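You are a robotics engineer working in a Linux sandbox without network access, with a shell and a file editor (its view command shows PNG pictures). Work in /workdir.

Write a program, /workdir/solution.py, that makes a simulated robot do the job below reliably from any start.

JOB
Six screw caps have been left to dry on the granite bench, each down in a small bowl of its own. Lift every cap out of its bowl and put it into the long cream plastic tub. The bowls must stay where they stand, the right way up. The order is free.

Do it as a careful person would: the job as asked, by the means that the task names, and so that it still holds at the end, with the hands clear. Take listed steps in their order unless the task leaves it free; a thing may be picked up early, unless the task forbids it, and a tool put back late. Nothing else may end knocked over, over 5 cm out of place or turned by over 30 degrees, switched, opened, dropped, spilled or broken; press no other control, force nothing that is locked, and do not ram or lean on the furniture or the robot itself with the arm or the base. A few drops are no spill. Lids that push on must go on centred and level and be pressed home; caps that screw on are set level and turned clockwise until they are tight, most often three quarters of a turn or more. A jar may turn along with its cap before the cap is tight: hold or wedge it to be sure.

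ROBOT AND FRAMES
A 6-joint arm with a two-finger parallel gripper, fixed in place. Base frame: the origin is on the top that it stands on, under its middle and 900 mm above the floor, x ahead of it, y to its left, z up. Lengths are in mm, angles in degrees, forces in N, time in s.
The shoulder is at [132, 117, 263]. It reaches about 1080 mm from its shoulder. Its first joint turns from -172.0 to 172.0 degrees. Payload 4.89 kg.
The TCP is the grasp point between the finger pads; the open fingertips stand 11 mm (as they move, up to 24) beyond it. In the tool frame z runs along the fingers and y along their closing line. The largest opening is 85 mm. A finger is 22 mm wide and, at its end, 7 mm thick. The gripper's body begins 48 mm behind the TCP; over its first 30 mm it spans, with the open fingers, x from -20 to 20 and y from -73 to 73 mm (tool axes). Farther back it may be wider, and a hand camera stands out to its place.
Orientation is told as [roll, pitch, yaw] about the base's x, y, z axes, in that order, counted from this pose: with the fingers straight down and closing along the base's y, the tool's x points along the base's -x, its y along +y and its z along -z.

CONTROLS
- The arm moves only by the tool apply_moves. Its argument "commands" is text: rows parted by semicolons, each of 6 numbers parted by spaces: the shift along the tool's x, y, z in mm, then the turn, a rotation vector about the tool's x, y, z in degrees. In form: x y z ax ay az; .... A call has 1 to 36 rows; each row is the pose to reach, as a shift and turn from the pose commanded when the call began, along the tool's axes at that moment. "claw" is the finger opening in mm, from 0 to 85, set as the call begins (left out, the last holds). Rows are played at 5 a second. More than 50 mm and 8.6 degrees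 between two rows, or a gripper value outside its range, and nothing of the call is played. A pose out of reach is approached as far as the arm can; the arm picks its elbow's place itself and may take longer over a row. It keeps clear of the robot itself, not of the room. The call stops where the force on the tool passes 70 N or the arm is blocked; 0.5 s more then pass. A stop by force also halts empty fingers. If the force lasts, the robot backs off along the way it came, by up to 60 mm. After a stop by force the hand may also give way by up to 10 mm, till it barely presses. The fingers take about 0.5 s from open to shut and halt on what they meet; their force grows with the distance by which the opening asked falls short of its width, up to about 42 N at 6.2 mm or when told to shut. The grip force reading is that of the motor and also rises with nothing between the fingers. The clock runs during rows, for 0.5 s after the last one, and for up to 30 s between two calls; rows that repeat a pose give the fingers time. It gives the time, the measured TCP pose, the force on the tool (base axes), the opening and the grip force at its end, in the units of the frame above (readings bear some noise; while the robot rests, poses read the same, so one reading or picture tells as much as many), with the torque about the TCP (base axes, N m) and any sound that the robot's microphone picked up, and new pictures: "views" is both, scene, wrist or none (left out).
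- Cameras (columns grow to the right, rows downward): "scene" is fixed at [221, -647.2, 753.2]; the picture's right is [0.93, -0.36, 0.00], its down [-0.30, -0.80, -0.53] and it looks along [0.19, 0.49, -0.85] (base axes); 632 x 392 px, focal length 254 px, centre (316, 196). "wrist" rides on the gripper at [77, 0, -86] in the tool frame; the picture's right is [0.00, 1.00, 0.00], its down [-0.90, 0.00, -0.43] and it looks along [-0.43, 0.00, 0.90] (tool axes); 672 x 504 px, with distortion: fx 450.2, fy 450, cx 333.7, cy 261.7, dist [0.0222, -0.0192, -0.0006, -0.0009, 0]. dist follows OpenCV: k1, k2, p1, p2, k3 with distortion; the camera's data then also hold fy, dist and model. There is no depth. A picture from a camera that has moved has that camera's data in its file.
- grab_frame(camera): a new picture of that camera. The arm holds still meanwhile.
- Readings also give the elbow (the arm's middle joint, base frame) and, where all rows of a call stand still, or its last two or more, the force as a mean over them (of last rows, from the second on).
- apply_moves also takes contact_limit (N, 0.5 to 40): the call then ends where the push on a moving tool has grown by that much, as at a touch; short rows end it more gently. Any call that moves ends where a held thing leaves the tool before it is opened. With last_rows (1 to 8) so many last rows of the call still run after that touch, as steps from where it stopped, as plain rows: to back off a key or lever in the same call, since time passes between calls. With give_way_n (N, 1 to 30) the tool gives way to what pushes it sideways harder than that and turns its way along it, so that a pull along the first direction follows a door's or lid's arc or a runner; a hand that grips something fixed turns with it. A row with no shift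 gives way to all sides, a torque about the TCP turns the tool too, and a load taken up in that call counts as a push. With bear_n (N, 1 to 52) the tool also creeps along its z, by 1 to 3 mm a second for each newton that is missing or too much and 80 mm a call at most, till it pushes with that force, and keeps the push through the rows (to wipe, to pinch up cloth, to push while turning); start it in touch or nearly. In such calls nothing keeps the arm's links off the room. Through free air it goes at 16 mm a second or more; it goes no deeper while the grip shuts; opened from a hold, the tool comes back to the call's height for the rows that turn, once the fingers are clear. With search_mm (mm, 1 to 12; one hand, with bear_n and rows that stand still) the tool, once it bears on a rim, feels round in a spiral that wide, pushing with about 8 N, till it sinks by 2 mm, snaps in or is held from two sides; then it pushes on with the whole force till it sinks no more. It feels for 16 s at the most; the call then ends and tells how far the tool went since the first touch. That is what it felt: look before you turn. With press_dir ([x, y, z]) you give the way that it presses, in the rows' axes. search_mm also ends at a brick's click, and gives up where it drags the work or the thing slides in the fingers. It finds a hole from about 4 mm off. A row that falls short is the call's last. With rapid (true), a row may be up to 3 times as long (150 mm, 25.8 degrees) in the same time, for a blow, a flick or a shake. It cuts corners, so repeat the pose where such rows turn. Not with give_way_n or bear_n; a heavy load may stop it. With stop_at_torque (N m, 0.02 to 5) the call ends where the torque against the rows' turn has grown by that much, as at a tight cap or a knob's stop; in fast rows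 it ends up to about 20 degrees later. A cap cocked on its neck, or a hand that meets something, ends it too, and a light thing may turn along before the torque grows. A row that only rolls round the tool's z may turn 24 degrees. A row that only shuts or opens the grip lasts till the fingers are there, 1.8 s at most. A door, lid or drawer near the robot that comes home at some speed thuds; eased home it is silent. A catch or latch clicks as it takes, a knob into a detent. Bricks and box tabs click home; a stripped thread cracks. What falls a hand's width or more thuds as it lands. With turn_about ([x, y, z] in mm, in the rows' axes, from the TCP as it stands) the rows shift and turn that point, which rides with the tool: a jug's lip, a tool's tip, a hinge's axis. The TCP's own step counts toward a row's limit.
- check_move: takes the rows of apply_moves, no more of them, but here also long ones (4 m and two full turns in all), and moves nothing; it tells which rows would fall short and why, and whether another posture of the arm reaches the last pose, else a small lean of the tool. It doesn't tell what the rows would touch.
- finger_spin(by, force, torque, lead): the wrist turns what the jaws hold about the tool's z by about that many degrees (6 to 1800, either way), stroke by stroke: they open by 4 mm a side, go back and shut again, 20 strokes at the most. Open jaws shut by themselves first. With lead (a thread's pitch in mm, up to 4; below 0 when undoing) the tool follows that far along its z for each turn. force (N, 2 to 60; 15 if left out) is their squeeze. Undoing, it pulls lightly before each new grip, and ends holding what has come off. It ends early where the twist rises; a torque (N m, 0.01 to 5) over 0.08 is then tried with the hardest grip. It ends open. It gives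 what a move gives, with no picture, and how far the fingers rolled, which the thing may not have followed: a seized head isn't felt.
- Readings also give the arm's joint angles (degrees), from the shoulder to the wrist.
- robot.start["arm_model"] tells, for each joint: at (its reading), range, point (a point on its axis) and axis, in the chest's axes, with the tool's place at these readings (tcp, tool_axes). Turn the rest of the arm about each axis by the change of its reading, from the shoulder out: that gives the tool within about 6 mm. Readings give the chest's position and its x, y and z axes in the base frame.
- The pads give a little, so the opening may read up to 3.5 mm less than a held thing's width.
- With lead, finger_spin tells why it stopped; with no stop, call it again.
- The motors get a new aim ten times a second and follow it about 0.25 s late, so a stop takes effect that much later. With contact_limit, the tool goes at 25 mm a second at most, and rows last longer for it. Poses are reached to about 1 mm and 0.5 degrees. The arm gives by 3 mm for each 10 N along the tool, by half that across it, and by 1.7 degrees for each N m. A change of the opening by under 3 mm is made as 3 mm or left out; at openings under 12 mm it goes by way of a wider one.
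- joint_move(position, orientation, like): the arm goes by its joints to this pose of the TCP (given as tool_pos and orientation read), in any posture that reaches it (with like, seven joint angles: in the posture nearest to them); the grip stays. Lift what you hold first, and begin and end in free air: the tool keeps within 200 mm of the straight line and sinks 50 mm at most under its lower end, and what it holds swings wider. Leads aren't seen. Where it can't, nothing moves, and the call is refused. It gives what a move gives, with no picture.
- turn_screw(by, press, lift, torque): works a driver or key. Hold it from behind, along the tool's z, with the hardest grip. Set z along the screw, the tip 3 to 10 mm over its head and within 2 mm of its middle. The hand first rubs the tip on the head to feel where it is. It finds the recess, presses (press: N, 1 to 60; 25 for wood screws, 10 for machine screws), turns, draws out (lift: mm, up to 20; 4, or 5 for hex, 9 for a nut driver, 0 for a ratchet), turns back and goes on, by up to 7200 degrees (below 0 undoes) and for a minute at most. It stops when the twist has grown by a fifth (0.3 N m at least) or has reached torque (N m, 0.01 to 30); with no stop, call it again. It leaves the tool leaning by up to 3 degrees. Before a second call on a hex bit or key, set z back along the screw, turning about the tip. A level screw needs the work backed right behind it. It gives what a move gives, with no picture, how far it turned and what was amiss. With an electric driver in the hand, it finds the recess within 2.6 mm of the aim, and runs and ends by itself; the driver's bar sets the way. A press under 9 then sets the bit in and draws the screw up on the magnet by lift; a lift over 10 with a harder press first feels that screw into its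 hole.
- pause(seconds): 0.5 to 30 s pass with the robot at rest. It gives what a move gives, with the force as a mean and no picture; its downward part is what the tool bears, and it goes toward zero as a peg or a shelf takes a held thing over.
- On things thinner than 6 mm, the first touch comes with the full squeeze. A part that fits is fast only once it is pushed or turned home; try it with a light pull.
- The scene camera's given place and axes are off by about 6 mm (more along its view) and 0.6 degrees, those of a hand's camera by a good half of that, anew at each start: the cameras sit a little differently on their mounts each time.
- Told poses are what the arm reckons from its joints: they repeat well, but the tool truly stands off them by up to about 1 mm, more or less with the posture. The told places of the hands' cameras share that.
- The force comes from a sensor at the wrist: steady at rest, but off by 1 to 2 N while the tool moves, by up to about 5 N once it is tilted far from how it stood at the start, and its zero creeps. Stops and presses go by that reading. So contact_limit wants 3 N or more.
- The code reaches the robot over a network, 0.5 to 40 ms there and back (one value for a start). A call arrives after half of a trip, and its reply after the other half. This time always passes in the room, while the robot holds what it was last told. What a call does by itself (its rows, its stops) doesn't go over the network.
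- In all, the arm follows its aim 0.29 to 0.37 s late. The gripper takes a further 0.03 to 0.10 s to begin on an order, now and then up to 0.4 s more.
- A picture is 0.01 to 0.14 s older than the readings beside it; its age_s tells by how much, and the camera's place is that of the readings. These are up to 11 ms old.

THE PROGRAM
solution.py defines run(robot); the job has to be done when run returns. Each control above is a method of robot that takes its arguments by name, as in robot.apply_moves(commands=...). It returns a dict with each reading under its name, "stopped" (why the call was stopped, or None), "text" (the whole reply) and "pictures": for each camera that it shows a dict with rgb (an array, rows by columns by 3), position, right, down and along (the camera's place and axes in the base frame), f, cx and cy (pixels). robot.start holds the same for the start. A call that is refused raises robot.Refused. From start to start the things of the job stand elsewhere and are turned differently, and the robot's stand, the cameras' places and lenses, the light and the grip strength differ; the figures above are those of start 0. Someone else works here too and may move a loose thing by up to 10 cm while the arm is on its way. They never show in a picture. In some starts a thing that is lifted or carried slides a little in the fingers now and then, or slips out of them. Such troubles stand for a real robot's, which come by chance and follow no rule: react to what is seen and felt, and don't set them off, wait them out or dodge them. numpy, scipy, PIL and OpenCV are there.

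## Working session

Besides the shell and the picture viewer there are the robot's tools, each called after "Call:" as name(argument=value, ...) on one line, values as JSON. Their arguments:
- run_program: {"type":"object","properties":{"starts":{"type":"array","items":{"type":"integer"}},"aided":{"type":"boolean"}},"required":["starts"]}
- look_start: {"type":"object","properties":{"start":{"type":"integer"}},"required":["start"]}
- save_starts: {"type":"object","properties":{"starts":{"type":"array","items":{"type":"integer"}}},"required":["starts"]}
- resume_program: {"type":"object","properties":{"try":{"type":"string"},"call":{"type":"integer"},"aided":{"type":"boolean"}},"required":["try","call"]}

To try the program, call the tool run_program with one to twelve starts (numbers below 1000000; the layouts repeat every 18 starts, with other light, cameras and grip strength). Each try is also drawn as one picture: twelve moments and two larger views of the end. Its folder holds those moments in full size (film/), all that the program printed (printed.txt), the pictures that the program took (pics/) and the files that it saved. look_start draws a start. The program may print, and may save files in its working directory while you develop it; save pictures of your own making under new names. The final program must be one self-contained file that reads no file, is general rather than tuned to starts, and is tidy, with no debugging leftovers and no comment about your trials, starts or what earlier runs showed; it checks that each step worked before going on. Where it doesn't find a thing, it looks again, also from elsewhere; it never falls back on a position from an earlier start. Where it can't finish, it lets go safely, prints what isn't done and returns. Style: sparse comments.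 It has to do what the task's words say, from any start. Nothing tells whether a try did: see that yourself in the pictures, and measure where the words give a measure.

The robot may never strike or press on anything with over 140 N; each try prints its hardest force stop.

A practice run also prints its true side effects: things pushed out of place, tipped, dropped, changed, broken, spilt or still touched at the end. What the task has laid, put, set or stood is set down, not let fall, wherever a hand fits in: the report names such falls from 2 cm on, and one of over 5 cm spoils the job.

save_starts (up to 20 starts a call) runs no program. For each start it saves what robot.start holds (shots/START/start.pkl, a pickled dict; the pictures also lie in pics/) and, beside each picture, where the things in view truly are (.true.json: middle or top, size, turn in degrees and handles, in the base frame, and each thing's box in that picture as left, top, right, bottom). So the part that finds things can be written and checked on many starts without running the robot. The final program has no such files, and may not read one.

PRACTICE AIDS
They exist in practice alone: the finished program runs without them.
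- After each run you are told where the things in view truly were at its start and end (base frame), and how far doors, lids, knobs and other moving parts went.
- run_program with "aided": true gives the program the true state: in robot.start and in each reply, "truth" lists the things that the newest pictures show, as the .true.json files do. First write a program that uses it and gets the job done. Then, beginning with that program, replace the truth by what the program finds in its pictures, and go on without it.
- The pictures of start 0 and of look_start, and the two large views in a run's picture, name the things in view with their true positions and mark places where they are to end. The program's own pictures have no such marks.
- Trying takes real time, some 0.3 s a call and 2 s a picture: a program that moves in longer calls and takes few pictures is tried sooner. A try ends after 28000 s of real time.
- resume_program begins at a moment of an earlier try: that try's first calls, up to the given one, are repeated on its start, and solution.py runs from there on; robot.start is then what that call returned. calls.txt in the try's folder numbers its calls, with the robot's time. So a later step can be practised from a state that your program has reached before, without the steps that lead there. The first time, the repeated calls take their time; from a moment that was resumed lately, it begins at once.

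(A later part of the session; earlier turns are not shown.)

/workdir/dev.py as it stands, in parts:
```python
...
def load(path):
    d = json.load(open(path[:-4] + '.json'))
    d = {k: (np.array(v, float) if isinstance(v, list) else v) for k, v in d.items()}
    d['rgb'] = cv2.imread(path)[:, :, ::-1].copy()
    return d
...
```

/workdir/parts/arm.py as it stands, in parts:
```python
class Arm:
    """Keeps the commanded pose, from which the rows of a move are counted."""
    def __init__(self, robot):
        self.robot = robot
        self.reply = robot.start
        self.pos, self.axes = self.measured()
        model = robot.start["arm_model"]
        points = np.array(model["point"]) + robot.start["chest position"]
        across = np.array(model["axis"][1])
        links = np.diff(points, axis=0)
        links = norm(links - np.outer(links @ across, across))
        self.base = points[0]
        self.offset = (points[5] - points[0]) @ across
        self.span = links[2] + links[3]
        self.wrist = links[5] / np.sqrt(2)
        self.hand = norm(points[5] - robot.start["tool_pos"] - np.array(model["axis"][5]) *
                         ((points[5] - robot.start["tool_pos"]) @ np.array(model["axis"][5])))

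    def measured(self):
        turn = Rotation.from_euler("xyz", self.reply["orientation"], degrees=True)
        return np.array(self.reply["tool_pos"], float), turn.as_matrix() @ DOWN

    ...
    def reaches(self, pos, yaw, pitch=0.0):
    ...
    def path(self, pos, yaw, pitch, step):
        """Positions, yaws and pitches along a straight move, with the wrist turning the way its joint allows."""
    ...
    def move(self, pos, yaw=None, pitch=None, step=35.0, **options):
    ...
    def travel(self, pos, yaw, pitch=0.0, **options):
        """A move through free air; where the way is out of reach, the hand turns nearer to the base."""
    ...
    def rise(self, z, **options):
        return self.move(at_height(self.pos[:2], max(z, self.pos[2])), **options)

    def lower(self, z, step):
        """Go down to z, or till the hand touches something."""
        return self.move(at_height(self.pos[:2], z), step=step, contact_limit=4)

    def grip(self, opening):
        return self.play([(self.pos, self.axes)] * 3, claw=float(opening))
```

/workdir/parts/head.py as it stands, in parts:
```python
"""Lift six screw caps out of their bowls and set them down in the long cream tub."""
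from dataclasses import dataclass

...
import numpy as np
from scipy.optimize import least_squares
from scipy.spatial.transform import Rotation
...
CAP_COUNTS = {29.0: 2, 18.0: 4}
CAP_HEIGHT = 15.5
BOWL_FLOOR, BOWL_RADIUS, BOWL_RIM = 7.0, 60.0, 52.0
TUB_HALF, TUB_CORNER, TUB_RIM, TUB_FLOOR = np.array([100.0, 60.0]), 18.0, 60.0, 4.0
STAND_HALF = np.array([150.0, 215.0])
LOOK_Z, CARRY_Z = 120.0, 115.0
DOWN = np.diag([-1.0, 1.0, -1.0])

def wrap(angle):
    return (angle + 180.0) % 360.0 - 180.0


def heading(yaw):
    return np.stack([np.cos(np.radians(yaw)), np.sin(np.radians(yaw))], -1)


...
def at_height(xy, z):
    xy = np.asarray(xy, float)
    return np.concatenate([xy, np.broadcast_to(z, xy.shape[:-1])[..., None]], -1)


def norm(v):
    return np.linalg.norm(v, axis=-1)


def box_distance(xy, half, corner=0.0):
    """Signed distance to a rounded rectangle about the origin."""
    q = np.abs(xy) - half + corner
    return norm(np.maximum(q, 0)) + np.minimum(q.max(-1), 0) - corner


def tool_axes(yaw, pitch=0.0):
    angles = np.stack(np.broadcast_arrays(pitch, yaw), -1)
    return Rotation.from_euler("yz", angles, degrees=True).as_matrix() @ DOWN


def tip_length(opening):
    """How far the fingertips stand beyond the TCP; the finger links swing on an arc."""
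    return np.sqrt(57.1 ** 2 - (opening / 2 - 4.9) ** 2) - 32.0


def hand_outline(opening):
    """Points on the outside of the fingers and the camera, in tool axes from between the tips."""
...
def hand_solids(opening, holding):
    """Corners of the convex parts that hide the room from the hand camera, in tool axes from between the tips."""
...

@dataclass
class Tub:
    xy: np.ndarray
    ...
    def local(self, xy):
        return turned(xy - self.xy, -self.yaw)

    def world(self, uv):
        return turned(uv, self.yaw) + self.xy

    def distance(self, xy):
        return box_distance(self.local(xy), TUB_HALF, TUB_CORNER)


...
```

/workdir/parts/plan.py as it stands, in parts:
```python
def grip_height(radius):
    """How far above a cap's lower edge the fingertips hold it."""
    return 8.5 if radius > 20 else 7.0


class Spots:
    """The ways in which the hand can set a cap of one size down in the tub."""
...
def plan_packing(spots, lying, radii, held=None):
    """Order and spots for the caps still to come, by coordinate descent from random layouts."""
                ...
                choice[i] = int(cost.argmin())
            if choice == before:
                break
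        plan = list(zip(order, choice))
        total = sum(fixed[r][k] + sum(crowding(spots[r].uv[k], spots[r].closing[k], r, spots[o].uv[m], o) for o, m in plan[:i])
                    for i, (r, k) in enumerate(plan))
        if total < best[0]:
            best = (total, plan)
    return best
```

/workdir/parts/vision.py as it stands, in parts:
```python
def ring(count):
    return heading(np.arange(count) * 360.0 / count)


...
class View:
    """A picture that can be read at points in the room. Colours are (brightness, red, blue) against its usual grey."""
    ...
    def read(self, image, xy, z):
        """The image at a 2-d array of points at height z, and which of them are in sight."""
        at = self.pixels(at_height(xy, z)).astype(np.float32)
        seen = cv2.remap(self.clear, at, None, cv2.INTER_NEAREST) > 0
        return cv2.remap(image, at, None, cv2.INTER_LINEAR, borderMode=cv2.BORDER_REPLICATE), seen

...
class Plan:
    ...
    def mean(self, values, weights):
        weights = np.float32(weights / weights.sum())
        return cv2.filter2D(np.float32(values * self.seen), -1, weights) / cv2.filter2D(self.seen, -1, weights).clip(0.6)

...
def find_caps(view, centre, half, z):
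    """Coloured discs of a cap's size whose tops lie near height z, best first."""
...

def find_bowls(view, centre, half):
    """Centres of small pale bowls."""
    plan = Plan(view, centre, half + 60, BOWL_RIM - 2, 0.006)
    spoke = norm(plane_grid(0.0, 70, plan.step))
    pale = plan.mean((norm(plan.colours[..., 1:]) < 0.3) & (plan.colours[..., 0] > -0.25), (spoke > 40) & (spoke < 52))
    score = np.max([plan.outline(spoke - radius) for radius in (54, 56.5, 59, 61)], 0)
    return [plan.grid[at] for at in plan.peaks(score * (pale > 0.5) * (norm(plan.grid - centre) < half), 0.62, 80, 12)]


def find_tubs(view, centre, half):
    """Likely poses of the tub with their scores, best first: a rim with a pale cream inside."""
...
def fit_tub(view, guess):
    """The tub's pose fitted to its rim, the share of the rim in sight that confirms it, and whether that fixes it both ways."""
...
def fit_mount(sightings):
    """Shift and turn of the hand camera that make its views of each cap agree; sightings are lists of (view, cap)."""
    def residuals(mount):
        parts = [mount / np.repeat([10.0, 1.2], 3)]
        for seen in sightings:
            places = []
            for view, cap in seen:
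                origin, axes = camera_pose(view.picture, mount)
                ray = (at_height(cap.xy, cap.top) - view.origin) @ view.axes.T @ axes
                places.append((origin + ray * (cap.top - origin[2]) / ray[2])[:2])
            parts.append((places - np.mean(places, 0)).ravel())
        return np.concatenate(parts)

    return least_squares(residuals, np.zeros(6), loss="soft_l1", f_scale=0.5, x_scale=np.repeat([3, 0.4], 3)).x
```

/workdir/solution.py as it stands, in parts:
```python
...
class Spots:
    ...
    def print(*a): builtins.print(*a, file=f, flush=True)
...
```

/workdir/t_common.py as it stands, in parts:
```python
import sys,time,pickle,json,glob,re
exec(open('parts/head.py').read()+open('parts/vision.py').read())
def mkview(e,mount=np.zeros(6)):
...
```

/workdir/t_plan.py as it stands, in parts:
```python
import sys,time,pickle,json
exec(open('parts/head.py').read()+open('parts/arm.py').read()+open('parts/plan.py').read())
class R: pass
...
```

```bash
cd /workdir && python3 - <<'E'
s=open('parts/arm.py').read()
a=s.index('        model = robot.start'); b=s.index('    def measured')
s=s[:a]+'''        model = robot.start["arm_model"]
        point, axis = np.array(model["point"]), np.array(model["axis"])
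        links = np.diff(point, axis=0)
        self.base = point[0] + robot.start["chest position"]
        self.offset = (point[5] - point[0]) @ axis[1]
        self.span = norm(links - np.outer(links @ axis[1], axis[1]))[2:4].sum()
        self.wrist = abs((point[6] - point[4]) @ axis[5])
        self.hand = (model["tcp"] - point[5]) @ axis[6]

'''+s[b:]
open('parts/arm.py','w').write(s)

s=open('parts/head.py').read()
s=s.replace('''CAP_HEIGHT = 15.5
BOWL_FLOOR, BOWL_RADIUS, BOWL_RIM = 7.0, 60.0, 52.0
''','''CAP_HEIGHT, CAP_TOP_SHARE = 15.5, 0.983
BOWL_FLOOR, BOWL_RADIUS, BOWL_RIM = 7.0, 60.0, 52.0
''').replace('''LOOK_Z, CARRY_Z = 120.0, 115.0
''','''CAMERA = np.array([77.0, 0.0, -86.0])
REACH = 1200.0
AIM_Z, LOOK_Z, CARRY_Z, TUB_VIEW_Z, SURVEY_Z, OVERVIEW_Z = 90.0, 120.0, 130.0, 220.0, 300.0, 520.0
''')
s=s[:s.index('@dataclass\nclass Cap')]+'''@dataclass(eq=False)
class Cap:
    xy: np.ndarray
    radius: float
    top: float
    colour: np.ndarray
    score: float
    seen_radius: float


class Setback(Exception):
    """A step didn't work out."""
'''
s=s.replace('from dataclasses import dataclass','from dataclasses import dataclass, replace').replace('import least_squares','import least_squares, linear_sum_assignment')
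open('parts/head.py','w').write(s)

s=open('parts/vision.py').read()
s=s.replace('''    return least_squares(residuals, np.zeros(6), loss="soft_l1", f_scale=0.5, x_scale=np.repeat([3, 0.4], 3)).x
''','''    fit = least_squares(residuals, np.zeros(6), loss="soft_l1", f_scale=0.5, x_scale=np.repeat([3, 0.4], 3))
    return fit.x, np.abs(fit.fun[6:]).max()
''').replace('''def find_bowls(''','''def levelled(view, cap):
    """The cap moved along its line of sight to the height that its apparent size tells."""
    place = view.origin + (at_height(cap.xy, cap.top) - view.origin) * CAP_TOP_SHARE * cap.radius / cap.seen_radius
    return cap if abs(place[2] - cap.top) < 4 else replace(cap, xy=place[:2], top=place[2])


def find_bowls(''').replace('''agree; sightings are lists of (view, cap)."""''','''agree, and the worst miss that remains."""''')
open('parts/vision.py','w').write(s)
E
cat > parts/job.py <<'E'


def open_width(radius):
    return 2 * radius + (6 if radius > 20 else 10)


class Job:
    """What is known of the bench, and the steps of the work. Caps in the tub are kept in the tub's own axes."""

    def __init__(self, robot):
        self.robot, self.arm = robot, Arm(robot)
        self.mount = np.zeros(6)
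        self.site = self.tub = self.held = None
        self.held_width = self.held_below = 0.0
        self.bowls, self.waiting, self.lying = [], [], []

    def missing(self):
        return [r for r, count in CAP_COUNTS.items() for _ in range(count - sum(c.radius == r for c in self.lying))]

    def check(self, stop=None):
        if self.held and self.arm.width < self.held_width - 4:
            self.held = None
            raise Setback("a cap slipped out of the fingers")
        if stop:
            raise Setback(f"the arm stopped: {stop}")

    def look(self):
        picture = self.robot.grab_frame(camera="wrist")["pictures"]["wrist"]
        (pos, axes), width = self.arm.measured(), self.arm.width
        hand = [pos + (solid + [0, 0, tip_length(width)]) @ axes.T for solid in hand_solids(width, self.held)]
        return View(picture, self.mount, hand)

    def look_at(self, xy, z, turn=0.0):
        """Aim the hand camera at xy from height z, leaning the hand where the place is far away."""
        arm, outward = self.arm, self.arm.bearing(xy)
        yaw, ahead = outward + turn, 16 if self.held else 22
        for lean in range(0, 1 if turn else 26, 5):
            eye = tool_axes(yaw, -lean) @ CAMERA
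            pos = at_height(xy - eye[:2] - heading(yaw) * (z + eye[2] - TUB_RIM) * np.tan(np.radians(ahead + lean)), z)
            if arm.reaches(pos, yaw, -lean):
                break
        while not arm.reaches(pos, yaw, -lean) and norm(pos[:2]) > 500:
            pos[:2] -= 5 * heading(outward)
        self.check(arm.travel(pos, yaw, -lean))
        return self.look()

    def overviews(self):
        """Wide views of the bench, from more and more places for as long as they are asked for."""
        yield View(self.robot.start["pictures"]["scene"])
        for bearing in (None, 0, -35, 35, -70):
            if bearing is not None:
                self.check(self.arm.rise(OVERVIEW_Z))
                self.check(self.arm.travel(at_height(500 * heading(bearing), OVERVIEW_Z), bearing))
            yield View(self.robot.grab_frame(camera="scene")["pictures"]["scene"])
            yield self.look()

    def loose_caps(self, view, centre, half):
        """The caps in sight that are not in the tub; the bowls in sight are noted on the way."""
        bowls = find_bowls(view, centre, half + 30)
        self.bowls = bowls + [old for old in self.bowls if all(norm(old - new) > 100 for new in bowls)]
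        caps = []
        for cap in find_caps(view, centre, half, BOWL_FLOOR + CAP_HEIGHT):
            in_bowl = any(norm(cap.xy - bowl) < 25 for bowl in bowls)
            cap = levelled(view, cap)
            strayed = self.tub and cap.score > 0.8 and cap.top > 9 and cap.radius in self.missing()
            if (in_bowl and cap.score > 0.7 or strayed) and not (self.tub and self.tub.distance(cap.xy) < 0):
                caps.append(cap)
        return caps

    def survey(self, xy, turn=0.0):
        for cap in self.loose_caps(self.look_at(xy, SURVEY_Z, turn), xy, 350):
            self.waiting = [old for old in self.waiting if norm(old.xy - cap.xy) > 25] + [cap]

    def find_site(self):
        """Find the group of bowls and the caps in them."""
        for view in self.overviews():
            bowls = np.reshape(find_bowls(view, np.zeros(2), REACH), (-1, 2))
            groups = sorted((bowls[norm(bowls - bowl) < 220] for bowl in bowls), key=len)
            if not groups or len(groups[-1]) < 4:
                continue
            self.site = groups[-1].mean(0)
            self.check(self.arm.move(at_height(self.site, SURVEY_Z)))
            for turn in (0, 0, 60, -60):
                self.survey(self.site, turn)
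                if self.waiting:
                    self.site = np.mean([cap.xy for cap in self.waiting], 0)
                if len(self.waiting) >= len(self.missing()):
                    break
            if self.waiting:
                return
        raise Setback("no bowls with caps were found")

    def calibrate(self):
        """Find how the hand camera sits on its mount, by looking at the same caps from several sides."""
        for middle in sorted(self.waiting, key=lambda cap: norm(cap.xy - self.site)):
            views = [self.look_at(self.site, SURVEY_Z)]
            for turn, z in ((80, 110), (0, 200), (-80, 110)):
                self.check(self.arm.travel(at_height(middle.xy, z), self.arm.bearing(middle.xy) + turn))
                views.append(self.look())
            seen = [(view, cap) for view in views
                    for cap in find_caps(view, self.site, 250, BOWL_FLOOR + CAP_HEIGHT) if cap.score > 0.8]
            sightings = [[(view, cap) for view, cap in seen if norm(cap.xy - first.xy) < 20]
                         for source, first in seen if source is views[0]]
            if max(map(len, sightings), default=0) >= len(views):
                mount, miss = fit_mount(sightings)
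                if miss < 4:
                    self.mount = mount
                    return
        raise Setback("the views of the caps don't agree")

    def see_tub(self, xy):
        """Measure the tub that stands near xy, and what lies in it; tells whether it was there."""
        for z in (TUB_VIEW_Z, SURVEY_Z, TUB_VIEW_Z):
            view = self.look_at(xy, z)
            for guess, _ in find_tubs(view, xy, 170):
                tub, support, firm = fit_tub(view, guess)
                if support < 0.75:
                    continue
                if firm and norm(tub.xy - xy) < 40:
                    before = self.tub.yaw if self.tub else tub.yaw
                    self.tub = Tub(tub.xy, before + wrap(2 * (tub.yaw - before)) / 2)
                    self.count_lying(view)
                    return True
                xy = tub.xy
                break
        return False

    def find_tub(self):
        if self.tub and self.see_tub(self.tub.xy):
            return
        for view in self.overviews():
            guesses = [(score - norm(tub.xy - self.site) / 5000, tub.xy) for tub, score in find_tubs(view, np.zeros(2), REACH)]
            for score, xy in sorted(guesses, key=lambda guess: -guess[0]):
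                if score > 0.35 and xy[0] > STAND_HALF[0] and self.see_tub(xy):
                    return
        raise Setback("the tub was not found")

    def count_lying(self, view):
        """Bring the list of caps in the tub up to date. One that isn't seen is kept unless its place is plainly empty."""
        tub = self.tub
        seen = [levelled(view, cap) for cap in find_caps(view, tub.xy, 120, TUB_FLOOR + CAP_HEIGHT) if cap.score > 0.6]
        seen = [replace(cap, xy=tub.local(cap.xy)) for cap in seen if tub.distance(cap.xy) < -10]
        apart = np.reshape([min(norm(old.xy - new.xy) + 100 * (old.radius != new.radius) + abs(old.top - new.top), 45)
                            for old in self.lying for new in seen], (len(self.lying), len(seen)))
        matched = [i for i, j in zip(*linear_sum_assignment(apart)) if apart[i, j] < 45]
        for i, old in enumerate(self.lying):
            xy = tub.world(old.xy)
            colours, shown = view.read(view.colours, xy + 0.5 * old.radius * ring(12)[None], old.top)
            over_rim = xy + (view.origin[:2] - xy) * (TUB_RIM - old.top) / (view.origin[2] - old.top)
            empty = shown.all() and tub.distance(over_rim) < -5 and np.median(norm(colours[..., 1:])) < 0.22
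            if i not in matched and not empty:
                seen.append(old)
        self.lying = [cap for r, count in CAP_COUNTS.items() for cap in [c for c in seen if c.radius == r][:count]]

    def search(self):
        """Look for caps outside the tub: in the bowls, and all about while some are missing."""
        self.survey(self.site)
        if not self.waiting and self.missing():
            self.find_tub()
        for share in (0.5, 0.0, 0.9):
            for turn in (0, 90, -90):
                if not self.waiting and self.missing():
                    self.survey(self.site + share * (self.tub.xy - self.site), turn)

    def plan(self, held=None, barred=()):
        """The size of the cap that goes in next, the spots for that size and the index of the best."""
        radii = self.missing()
        radii += [held] if held and held not in radii else []
        spots = {r: Spots(self.arm, self.tub, r) for r in set(radii)}
        for uv in barred:
            spots[held].cost += 100 * (norm(spots[held].uv - uv) < 15)
        radius, index = plan_packing(spots, [(cap.xy, cap.radius) for cap in self.lying], radii, held)[0]
        return radius, spots[radius], index

    def next_cap(self):
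        radius = self.plan()[0] if self.missing() else None
        return min(self.waiting, key=lambda cap: (cap.radius != radius, norm(cap.xy - self.tub.xy)))

    def grasp_yaw(self, cap):
        """The turn of the hand that leaves most room to bowls, tub, other caps and the robot's stand."""
        turns = np.arange(-90, 91, 10.0)
        yaws = self.arm.bearing(cap.xy) + turns
        points = at_height(cap.xy, cap.top - 7) + hand_outline(open_width(cap.radius)) @ tool_axes(yaws).transpose(0, 2, 1)
        xy, z = points[..., :2], points[..., 2]
        gaps = [np.where(z < TUB_RIM + 3, self.tub.distance(xy), np.inf)]
        gaps += [np.where(z < other.top + 3, norm(xy - other.xy) - other.radius, np.inf) for other in self.waiting]
        off_centre = np.zeros(2)
        for bowl in self.bowls:
            if norm(bowl - cap.xy) < 35:
                off_centre = bowl - cap.xy
            else:
                gaps.append(np.where(z < BOWL_RIM + 3, norm(xy - bowl) - BOWL_RADIUS, np.inf))
        room = np.min(gaps, (0, 2)).clip(max=8) - (np.abs(heading(yaws + 90) @ off_centre) - 3).clip(0)
        room += 0.1 * box_distance(xy, STAND_HALF).min(1).clip(max=60) - 0.02 * np.abs(turns)
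        return yaws[(room + 100 * self.arm.reaches(np.tile(at_height(cap.xy, LOOK_Z), (len(yaws), 1)), yaws)).argmax()]

    def aim_at(self, cap):
        """Bring the open hand over the cap, till a look from close by finds it under the fingers."""
        z, yaw = LOOK_Z, self.grasp_yaw(cap)
        for _ in range(6):
            self.check(self.arm.travel(at_height(cap.xy, z), yaw, claw=open_width(cap.radius)))
            near = [c for c in self.loose_caps(self.look(), cap.xy, 120) if c.radius == cap.radius]
            if not near:
                break
            before, cap = cap, min(near, key=lambda c: norm(c.xy - cap.xy))
            shift = norm(cap.xy - before.xy)
            self.waiting = [other for other in self.waiting if norm(other.xy - cap.xy) > 15]
            if z == AIM_Z and shift < 4:
                return cap
            if z == LOOK_Z:
                yaw = self.grasp_yaw(cap)
            z = AIM_Z if shift < 25 else LOOK_Z
        raise Setback("a cap was not where it had been seen")

    def pick(self, cap):
        arm = self.arm
        self.waiting.remove(cap)
        cap = self.aim_at(cap)
        opening, foot = open_width(cap.radius), cap.top - CAP_HEIGHT
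        self.check(arm.move(at_height(cap.xy, AIM_Z)))
        touch = (arm.lower(cap.top + tip_length(opening) + 6, 5) or
                 arm.lower(foot + grip_height(cap.radius) + tip_length(2 * cap.radius) - (2 if cap.radius > 20 else 0), 1))
        if touch:
            if arm.pos[2] - tip_length(opening) > cap.top - 2:
                raise Setback("the fingers met something above the cap")
            arm.rise(arm.pos[2] + 0.5)
        arm.grip(2 * cap.radius - 8)
        if abs(arm.width - 2 * cap.radius) > 4:
            arm.grip(opening)
            raise Setback("the fingers didn't close on the cap")
        self.held, self.held_width, self.held_below = cap, arm.width, arm.pos[2] - cap.top + CAP_HEIGHT / 2
        self.check(arm.rise(CARRY_Z, step=20))

    def tub_stands_still(self):
        """Whether the rim is seen where it should be; None if too little of it is in sight."""
        tub, support, _ = fit_tub(self.look(), self.tub)
        if support == 0:
            return None
        return support > 0.7 and norm(tub.xy - self.tub.xy) < 4 and abs(tub.yaw - self.tub.yaw) < 2

    def release(self):
        self.arm.grip(self.held_width + 5.5)
        self.held = None
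        self.arm.rise(self.arm.pos[2] + 100, step=20)

    def place(self):
        arm, cap = self.arm, self.held
        barred, measured = [], False
        for _ in range(6):
            _, spots, i = self.plan(cap.radius, barred)
            uv, yaw, pitch, lift = spots.uv[i], spots.yaw[i], spots.pitch[i], spots.lift[i]
            goal = at_height(self.tub.world(uv), TUB_FLOOR + CAP_HEIGHT / 2) - self.held_below * tool_axes(yaw, pitch)[:, 2]
            self.check(arm.travel(goal + [0, 0, 100], yaw, pitch))
            still = self.tub_stands_still()
            if still or measured and still is None:
                stack = max([c.top - TUB_FLOOR for c in self.lying if norm(c.xy - uv) < c.radius + cap.radius - 3], default=0)
                rest = goal[2] + max(lift, stack)
                if not arm.lower(rest + 10, 4):
                    arm.lower(goal[2] + (lift or -4), 1)
                self.check()
                if arm.pos[2] < rest + 12:
                    self.lying.append(replace(cap, xy=uv, top=TUB_FLOOR + stack + CAP_HEIGHT))
                    self.release()
                    return
                barred.append(uv)
                self.check(arm.rise(CARRY_Z, step=20))
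            self.find_tub()
            measured = True
        raise Setback("no place was found for a cap in the tub")

    def put_back(self):
        cap = self.held
        self.arm.rise(CARRY_Z + 30)
        self.arm.travel(at_height(cap.xy, CARRY_Z), self.grasp_yaw(cap))
        rest = cap.top - CAP_HEIGHT / 2 + self.held_below
        if not self.arm.lower(rest + 10, 4):
            self.arm.lower(rest - 10, 1)
        self.release()

    def work(self):
        self.find_site()
        self.calibrate()
        self.find_tub()
        setbacks = 0
        while True:
            if not self.held and not self.waiting:
                self.search()
                if not self.waiting:
                    return
            try:
                if not self.held:
                    self.pick(self.next_cap())
                self.place()
                self.find_tub()
            except (Setback, self.robot.Refused) as reason:
                setbacks += 1
                if setbacks > 12:
                    raise
                print(f"Looking again: {reason}.")
                where = self.arm.pos[:2]
                self.arm.rise(CARRY_Z + 30, step=20)
                if not self.held:
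                    self.survey(where)
                    self.find_tub()


def run(robot):
    job = Job(robot)
    try:
        job.work()
    except (Setback, robot.Refused) as reason:
        print(f"Giving up: {reason}.")
        if job.held:
            job.put_back()
        job.arm.rise(TUB_VIEW_Z)
    left = max(len(job.missing()), len(job.waiting))
    print(f"Not done: {left} of the six caps are not in the tub." if left else "All six caps are in the tub.")
E
python3 - <<'E'
s=open('/workdir/parts/plan.py').read()
s=s.replace("    return best\n","    return best[1]\n")
open('/workdir/parts/plan.py','w').write(s)
E
cat > parts/trace.py <<'E'


import builtins as _b, time as _t
_f = open('dbg.txt', 'w')
np.set_printoptions(precision=1, suppress=True, linewidth=200)
def _p(*a): _b.print(*a, file=_f, flush=True)
def _c(c): return 'r%d %s top%.1f s%.2f' % (c.radius, c.xy, c.top, c.score) if isinstance(c, Cap) else [_c(x) for x in c] if isinstance(c, list) else c
def _trace(cls, name, after):
    inner = getattr(cls, name)
    def outer(self, *a, **k):
        try:
            r = inner(self, *a, **k)
        except Exception as e:
            _p(name, 'RAISED', repr(e)); raise
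        _p(name, after(self, r, a, k)); return r
    setattr(cls, name, outer)
_trace(Arm, 'play', lambda s, r, a, k: 't%.0f %s %s F%s w%s %s %s %s' % (s.reply['time_s'], s.reply['tool_pos'], s.reply['orientation'], s.reply['force'], s.width, k, r or '', s.reply.get('sound', '')))
_trace(Job, 'loose_caps', lambda s, r, a, k: _c(r))
_trace(Job, 'calibrate', lambda s, r, a, k: s.mount)
_trace(Job, 'see_tub', lambda s, r, a, k: (r, s.tub, _c(s.lying)))
_trace(Job, 'tub_stands_still', lambda s, r, a, k: r)
_trace(Job, 'plan', lambda s, r, a, k: (r[0], r[1].uv[r[2]], 'lift %.1f yaw %.0f pitch %.0f' % (r[1].lift[r[2]], r[1].yaw[r[2]], r[1].pitch[r[2]])))
_trace(Job, 'pick', lambda s, r, a, k: (_c(s.held), s.held_width, s.held_below))
E
cat > build.sh <<'E'
#!/bin/sh
cd /workdir && cat parts/head.py parts/vision.py parts/arm.py parts/plan.py parts/job.py "$@" > solution.py && python3 -c "import ast;ast.parse(open('solution.py').read())" && wc -l solution.py
E
chmod +x build.sh; ./build.sh parts/trace.py; python3 - <<'E'
import sys,pickle,types; sys.path.insert(0,'/workdir')
import os; os.chdir('/tmp')
import solution as S, numpy as np
r=types.SimpleNamespace(start=pickle.load(open('/workdir/shots/0/start.pkl','rb')))
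j=S.Job(r); a=j.arm; print(a.base,a.offset,a.span,a.wrist,a.hand)
j.tub=S.Tub(np.array([680.,-704]),100.)
for xy in ((265,-202),(170,-297),(364,-301)):
    c=S.Cap(np.array(xy,float),29.,22.5,None,1,29); print(j.grasp_yaw(c)-a.bearing(c.xy))
print(j.plan()[0])
E
```

```text
837 solution.py
[ 60.    0.1 262.9] 133.96038000000001 817.0113544291711 100.05098000000002 242.10065
-20.0
-50.0
0.0
29.0
```

Call:
run_program(starts=[200,212,214])

```text
start 200: the program ran to its end; ended at 306 s after 133 calls; force stops 0; side effects: none; picture: runs/008_start200/film.png
truly, at the start (base frame, mm): strawberry jam jar lid middle [380.0, 45.0, 15.0], turned 0.0 degrees; food tub middle [1007.0, -26.0, 30.0], turned -67.0 degrees; peanut butter jar lid middle [520.0, 45.0, 15.0], turned 0.0 degrees; sweetener bottle cap middle [380.0, -90.0, 15.0], turned 0.0 degrees; honey bottle cap middle [520.0, -90.0, 15.0], turned 0.0 degrees; soy sauce bottle cap middle [660.0, -90.0, 15.0], turned 0.0 degrees; fabric softener bottle cap middle [660.0, 45.0, 15.0], turned 0.0 degrees; potato ricer ram middle [480.0, -450.0, 241.0], slid to -0.0 (shut 0.0, open 83.0); potato ricer lever middle [445.0, -497.0, 395.0], turned to -0.0 degrees (shut 0.0, open 95.0); boiled potato middle [653.0, -226.0, 25.0], turned 3.0 degrees; bowl middle [470.0, -240.0, 27.0], turned 0.0 degrees; boiled potato middle [667.0, -268.0, 24.0], turned -2.0 degrees; saucer middle [660.0, -250.0, 11.0], turned 0.0 degrees; bowl middle [520.0, -90.0, 24.0], turned 0.0 degrees; mill crank middle [765.0, -550.0, 254.0], turned to -0.0 degrees (shut 0.0, open 360.0); bowl middle [660.0, -90.0, 26.0], turned 0.0 degrees
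truly, at the end (base frame, mm): strawberry jam jar lid middle [1017.0, 1.0, 27.0], turned 0.0 degrees; food tub middle [1007.0, -26.0, 30.0], turned -67.0 degrees; honey bottle cap middle [964.0, -5.0, 12.0], turned 34.0 degrees; soy sauce bottle cap middle [1033.0, -60.0, 12.0], turned -151.0 degrees; fabric softener bottle cap middle [987.0, -52.0, 12.0], turned 18.0 degrees; bowl middle [520.0, 45.0, 26.0], turned 0.0 degrees; bowl middle [520.0, -90.0, 24.0], turned 0.0 degrees; bowl middle [380.0, 45.0, 26.0], turned 0.0 degrees; bowl middle [380.0, -90.0, 24.0], turned 0.0 degrees; bowl middle [660.0, 45.0, 26.0], turned 0.0 degrees; bowl middle [660.0, -90.0, 26.0], turned 0.0 degrees; bowl middle [470.0, -240.0, 27.0], turned 0.0 degrees; boiled potato middle [653.0, -226.0, 25.0], turned 3.0 degrees; glass middle [270.0, -270.0, 55.0], turned 0.0 degrees; oiling dauber middle [360.0, -310.0, 33.0], turned 0.0 degrees; saucer middle [660.0, -250.0, 11.0], turned 0.0 degrees
truly, parts that move: potato ricer ram slides from 0 (shut) to 83 (open) mm: -0 at the start, -0 to -0 on the way, -0 at the end; potato ricer lever turns from 0 (shut) to 95 (open) degrees: -0 at the start, -0 to -0 on the way, -0 at the end; mill crank turns from 0 (shut) to 360 (open) degrees: -0 at the start, -0 to -0 on the way, -0 at the end; kitchen scale tare button slides from 0 (shut) to 2 (open) mm: -0 at the start, -0 to -0 on the way, -0 at the end
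All six caps are in the tub.

start 212: the program ran to its end; ended at 299 s after 129 calls; force stops 0; side effects: none; picture: runs/008_start212/film.png
truly, at the start (base frame, mm): strawberry jam jar lid middle [301.0, -237.0, 15.0], turned -45.0 degrees; food tub middle [597.0, -717.0, 30.0], turned 48.0 degrees; peanut butter jar lid middle [400.0, -336.0, 15.0], turned -45.0 degrees; sweetener bottle cap middle [205.0, -332.0, 15.0], turned -45.0 degrees; honey bottle cap middle [304.0, -431.0, 15.0], turned -45.0 degrees; soy sauce bottle cap middle [403.0, -530.0, 15.0], turned -45.0 degrees; fabric softener bottle cap middle [499.0, -435.0, 15.0], turned -45.0 degrees; bowl middle [499.0, -435.0, 26.0], turned -45.0 degrees; bowl middle [400.0, -336.0, 26.0], turned -45.0 degrees; bowl middle [403.0, -530.0, 26.0], turned -45.0 degrees; bowl middle [304.0, -431.0, 24.0], turned -45.0 degrees; bowl middle [301.0, -237.0, 26.0], turned -45.0 degrees; bowl middle [205.0, -332.0, 24.0], turned -45.0 degrees; boiled potato middle [302.0, -621.0, 25.0], turned -42.0 degrees; bowl middle [163.0, -502.0, 27.0], turned -45.0 degrees; saucer middle [290.0, -643.0, 11.0], turned -45.0 degrees
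truly, at the end (base frame, mm): strawberry jam jar lid middle [595.0, -749.0, 12.0], turned -57.0 degrees; food tub middle [597.0, -717.0, 30.0], turned 48.0 degrees; peanut butter jar lid middle [596.0, -684.0, 12.0], turned -42.0 degrees; sweetener bottle cap middle [545.0, -724.0, 12.0], turned 20.0 degrees; honey bottle cap middle [549.0, -770.0, 12.0], turned -116.0 degrees; soy sauce bottle cap middle [644.0, -711.0, 12.0], turned -30.0 degrees; fabric softener bottle cap middle [645.0, -664.0, 12.0], turned -132.0 degrees; bowl middle [400.0, -336.0, 26.0], turned -45.0 degrees; bowl middle [304.0, -431.0, 24.0], turned -45.0 degrees; bowl middle [300.0, -237.0, 26.0], turned -46.0 degrees; bowl middle [205.0, -332.0, 24.0], turned -45.0 degrees; bowl middle [499.0, -435.0, 26.0], turned -45.0 degrees; bowl middle [403.0, -530.0, 26.0], turned -45.0 degrees; bowl middle [163.0, -502.0, 27.0], turned -45.0 degrees; boiled potato middle [302.0, -621.0, 25.0], turned -42.0 degrees; glass middle [0.0, -382.0, 55.0], turned -45.0 degrees
truly, parts that move: kitchen scale tare button slides from 0 (shut) to 2 (open) mm: -0 at the start, -0 to -0 on the way, -0 at the end
All six caps are in the tub.

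start 214: the program ran to its end; ended at 292 s after 121 calls; force stops 0; side effects: none; picture: runs/008_start214/film.png
truly, at the start (base frame, mm): strawberry jam jar lid middle [301.0, -237.0, 15.0], turned -45.0 degrees; food tub middle [615.0, -614.0, 30.0], turned 140.0 degrees; peanut butter jar lid middle [400.0, -336.0, 15.0], turned -45.0 degrees; sweetener bottle cap middle [205.0, -332.0, 15.0], turned -45.0 degrees; honey bottle cap middle [304.0, -431.0, 15.0], turned -45.0 degrees; soy sauce bottle cap middle [403.0, -530.0, 15.0], turned -45.0 degrees; fabric softener bottle cap middle [499.0, -435.0, 15.0], turned -45.0 degrees; bowl middle [301.0, -237.0, 26.0], turned -45.0 degrees; bowl middle [400.0, -336.0, 26.0], turned -45.0 degrees; bowl middle [205.0, -332.0, 24.0], turned -45.0 degrees; bowl middle [304.0, -431.0, 24.0], turned -45.0 degrees; bowl middle [499.0, -435.0, 26.0], turned -45.0 degrees; bowl middle [403.0, -530.0, 26.0], turned -45.0 degrees; bowl middle [163.0, -502.0, 27.0], turned -45.0 degrees
truly, at the end (base frame, mm): strawberry jam jar lid middle [648.0, -613.0, 12.0], turned 35.0 degrees; food tub middle [615.0, -614.0, 30.0], turned 140.0 degrees; peanut butter jar lid middle [584.0, -613.0, 12.0], turned -115.0 degrees; sweetener bottle cap middle [670.0, -660.0, 12.0], turned 21.0 degrees; honey bottle cap middle [560.0, -568.0, 12.0], turned -25.0 degrees; soy sauce bottle cap middle [607.0, -564.0, 12.0], turned -121.0 degrees; fabric softener bottle cap middle [623.0, -661.0, 12.0], turned -130.0 degrees; bowl middle [400.0, -336.0, 26.0], turned -45.0 degrees; bowl middle [301.0, -237.0, 26.0], turned -45.0 degrees; bowl middle [304.0, -431.0, 24.0], turned -45.0 degrees; bowl middle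 [205.0, -332.0, 24.0], turned -45.0 degrees; bowl middle [499.0, -435.0, 26.0], turned -45.0 degrees; bowl middle [403.0, -530.0, 26.0], turned -45.0 degrees; bowl middle [163.0, -502.0, 27.0], turned -45.0 degrees; boiled potato middle [302.0, -621.0, 25.0], turned -42.0 degrees; saucer middle [290.0, -643.0, 11.0], turned -45.0 degrees
All six caps are in the tub.
```

View /workdir/runs/008_start200/film.png

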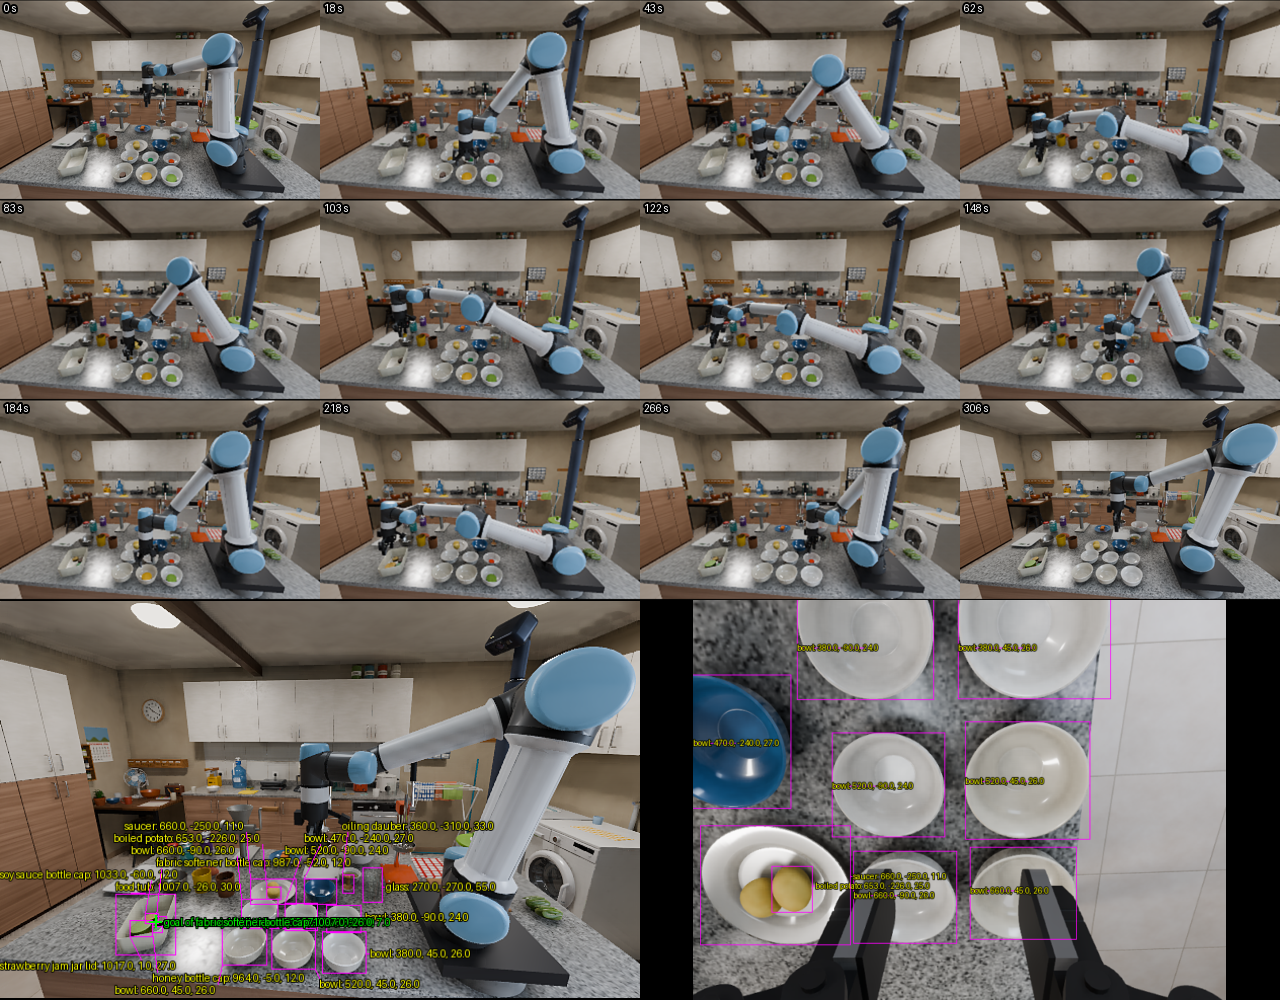

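```bash
cd /workdir && grep -v '^play' runs/008_start200/dbg.txt | cut -c1-260 | tail -32; grep -h '^play' runs/008_*/dbg.txt | grep -v '} *$' | cut -c1-250 | head -12
```

```text
plan (np.float64(18.0), array([36., 32.]), 'lift 0.0 yaw 24 pitch 0')
loose_caps ['r18 [520.1 -88.7] top22.5 s0.94']
loose_caps ['r18 [520.1 -88.9] top22.5 s0.96']
pick ('r18 [520.1 -88.9] top22.5 s0.96', 35.7, np.float64(22.815263135465713))
plan (np.float64(18.0), array([36., 32.]), 'lift 0.0 yaw 24 pitch 0')
tub_stands_still None
see_tub (True, Tub(xy=array([1008.1,  -24.2]), yaw=np.float64(113.58147889282903)), ['r18 [-42.3 -10.4] top19.5 s0.91', 'r18 [-15.5  29.5] top19.5 s0.82'])
plan (np.float64(18.0), array([36., 32.]), 'lift 0.0 yaw 24 pitch 0')
tub_stands_still None
see_tub (True, Tub(xy=array([1007.8,  -24. ]), yaw=np.float64(113.61783474875298)), ['r18 [36.2 31.4] top19.5 s0.95', 'r18 [-42.4 -10.6] top19.5 s0.93', 'r18 [-15.2  30.7] top24.0 s0.82'])
plan (np.float64(29.0), array([ 20., -20.]), 'lift 0.0 yaw 369 pitch -10')
loose_caps ['r29 [519.4  46.6] top22.5 s0.97']
loose_caps ['r29 [519.7  46. ] top22.5 s0.98']
pick ('r29 [519.7  46. ] top22.5 s0.98', 57.1, np.float64(21.25))
plan (np.float64(29.0), array([ 20., -20.]), 'lift 0.0 yaw 369 pitch -10')
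tub_stands_still True
see_tub (True, Tub(xy=array([1007.9,  -24.2]), yaw=np.float64(113.55885164680025)), ['r29 [ 22.1 -19.9] top19.5 s0.95', 'r18 [36.2 31.2] top19.5 s0.95', 'r18 [-42.4 -10.7] top19.5 s0.87', 'r18 [-16.1  29.2] top19.5 s0.70'])
plan (np.float64(29.0), array([ 20., -20.]), 'lift 0.0 yaw 369 pitch -10')
loose_caps ['r29 [379.2  46.1] top22.5 s0.95']
loose_caps ['r29 [379.3  46. ] top22.5 s0.95']
pick ('r29 [379.3  46. ] top22.5 s0.95', 57.5, np.float64(21.089999999999996))
plan (np.float64(29.0), array([ 20., -20.]), 'lift 0.0 yaw 369 pitch -10')
tub_stands_still True
see_tub (True, Tub(xy=array([1008.4,  -24. ]), yaw=np.float64(113.61059196884898)), ['r29 [ 21.3 -17.6] top37.9 s0.85', 'r29 [ 22.1 -19.9] top19.5 s0.95', 'r18 [36.2 31.4] top19.5 s0.93', 'r18 [-42.5 -10.6] top19.5 s0.91', 'r18 [-16.4  29.3] top19.5 s0.83'])
plan (np.float64(18.0), array([72.,  0.]), 'lift 0.0 yaw 294 pitch -5')
loose_caps ['r18 [379.9 -89.1] top22.5 s0.95']
loose_caps ['r18 [379.9 -89. ] top22.5 s0.94']
pick ('r18 [379.9 -89. ] top22.5 s0.94', 35.7, np.float64(22.95926313546571))
plan (np.float64(18.0), array([72.,  0.]), 'lift 0.0 yaw 294 pitch -5')
tub_stands_still True
see_tub (True, Tub(xy=array([1008.1,  -24.1]), yaw=np.float64(113.5599928741366)), ['r29 [ 21.3 -17.8] top37.5 s0.90', 'r29 [ 22.1 -19.9] top19.5 s0.95', 'r18 [36.2 31.3] top19.5 s0.92', 'r18 [73.1 -0.3] top19.5 s0.91', 'r18 [-42.5 -10.6] top19.5 s0.88', 'r18 
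loose_caps []
play t65 [986.3, -51.3, 36.0] [-0.1, -5.0, 23.2] F[0.2, -0.4, 1.0] w35.4 {'contact_limit': 4} stopped in row 13: the force on the tool changed by as much as was asked; the commanded pose now lies on the row's line, as far along as the tool got 
play t119 [1025.8, -59.9, 38.6] [0.0, 15.0, -156.2] F[0.6, -0.2, 1.0] w35.7 {'contact_limit': 4} stopped in row 10: the force on the tool changed by as much as was asked; the commanded pose now lies on the row's line, as far along as the tool got 
play t172 [964.4, -4.1, 34.9] [0.1, 0.0, 23.5] F[0.5, 0.2, 0.4] w35.7 {'contact_limit': 4} stopped in row 12: the force on the tool changed by as much as was asked; the commanded pose now lies on the row's line, as far along as the tool got 
play t195 [520.3, 45.6, 35.6] [-0.2, 0.2, 5.7] F[0.3, 0.3, 0.8] w63.9 {'contact_limit': 4} stopped in row 14: the force on the tool changed by as much as was asked; the commanded pose now lies on the row's line, as far along as the tool got 
play t214 [1014.2, 2.7, 38.3] [-0.1, -10.0, 8.8] F[0.4, -0.5, 0.9] w57.1 {'contact_limit': 4} stopped in row 10: the force on the tool changed by as much as was asked; the commanded pose now lies on the row's line, as far along as the tool got 
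play t236 [379.5, 45.6, 35.5] [-0.1, -0.1, 8.3] F[0.6, 0.0, 1.3] w65.6 {'contact_limit': 4} stopped in row 14: the force on the tool changed by as much as was asked; the commanded pose now lies on the row's line, as far along as the tool got 
play t254 [1014.2, 1.3, 52.6] [0.1, -10.1, 8.4] F[0.8, -0.1, 0.5] w57.5 {'contact_limit': 4} stopped in row 10: the force on the tool changed by as much as was asked; the commanded pose now lies on the row's line, as far along as the tool got 
play t293 [978.3, 43.4, 36.9] [-0.1, -4.9, -66.3] F[0.9, 0.0, 0.8] w35.7 {'contact_limit': 4} stopped in row 12: the force on the tool changed by as much as was asked; the commanded pose now lies on the row's line, as far along as the tool got 
play t84 [596.0, -683.8, 31.7] [0.1, -0.2, -41.7] F[0.2, 0.4, 0.8] w57.1 {'contact_limit': 4} stopped in row 15: the force on the tool changed by as much as was asked; the commanded pose now lies on the row's line, as far along as the tool got 
play t123 [643.4, -711.2, 36.0] [0.0, -5.1, -42.2] F[0.1, 0.3, 1.1] w35.6 {'contact_limit': 4} stopped in row 12: the force on the tool changed by as much as was asked; the commanded pose now lies on the row's line, as far along as the tool got 
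play t164 [593.6, -747.1, 33.2] [0.0, -4.9, -57.1] F[0.2, -0.2, 0.9] w57.1 {'contact_limit': 4} stopped in row 11: the force on the tool changed by as much as was asked; the commanded pose now lies on the row's line, as far along as the tool got 
play t209 [644.7, -664.4, 34.8] [0.0, 0.1, -131.9] F[0.0, -0.1, 1.1] w35.6 {'contact_limit': 4} stopped in row 14: the force on the tool changed by as much as was asked; the commanded pose now lies on the row's line, as far along as the tool got 
```

```bash
cd /workdir && python3 - <<'E'
s=open('parts/job.py').read()
s=s.replace("        self.check(arm.travel(pos, yaw, -lean))\n","        self.check(arm.travel(pos, yaw, -lean, **({} if self.held else {\"claw\": 85.0})))\n")
open('parts/job.py','w').write(s)
E
./build.sh parts/trace.py
```

```text
837 solution.py
```

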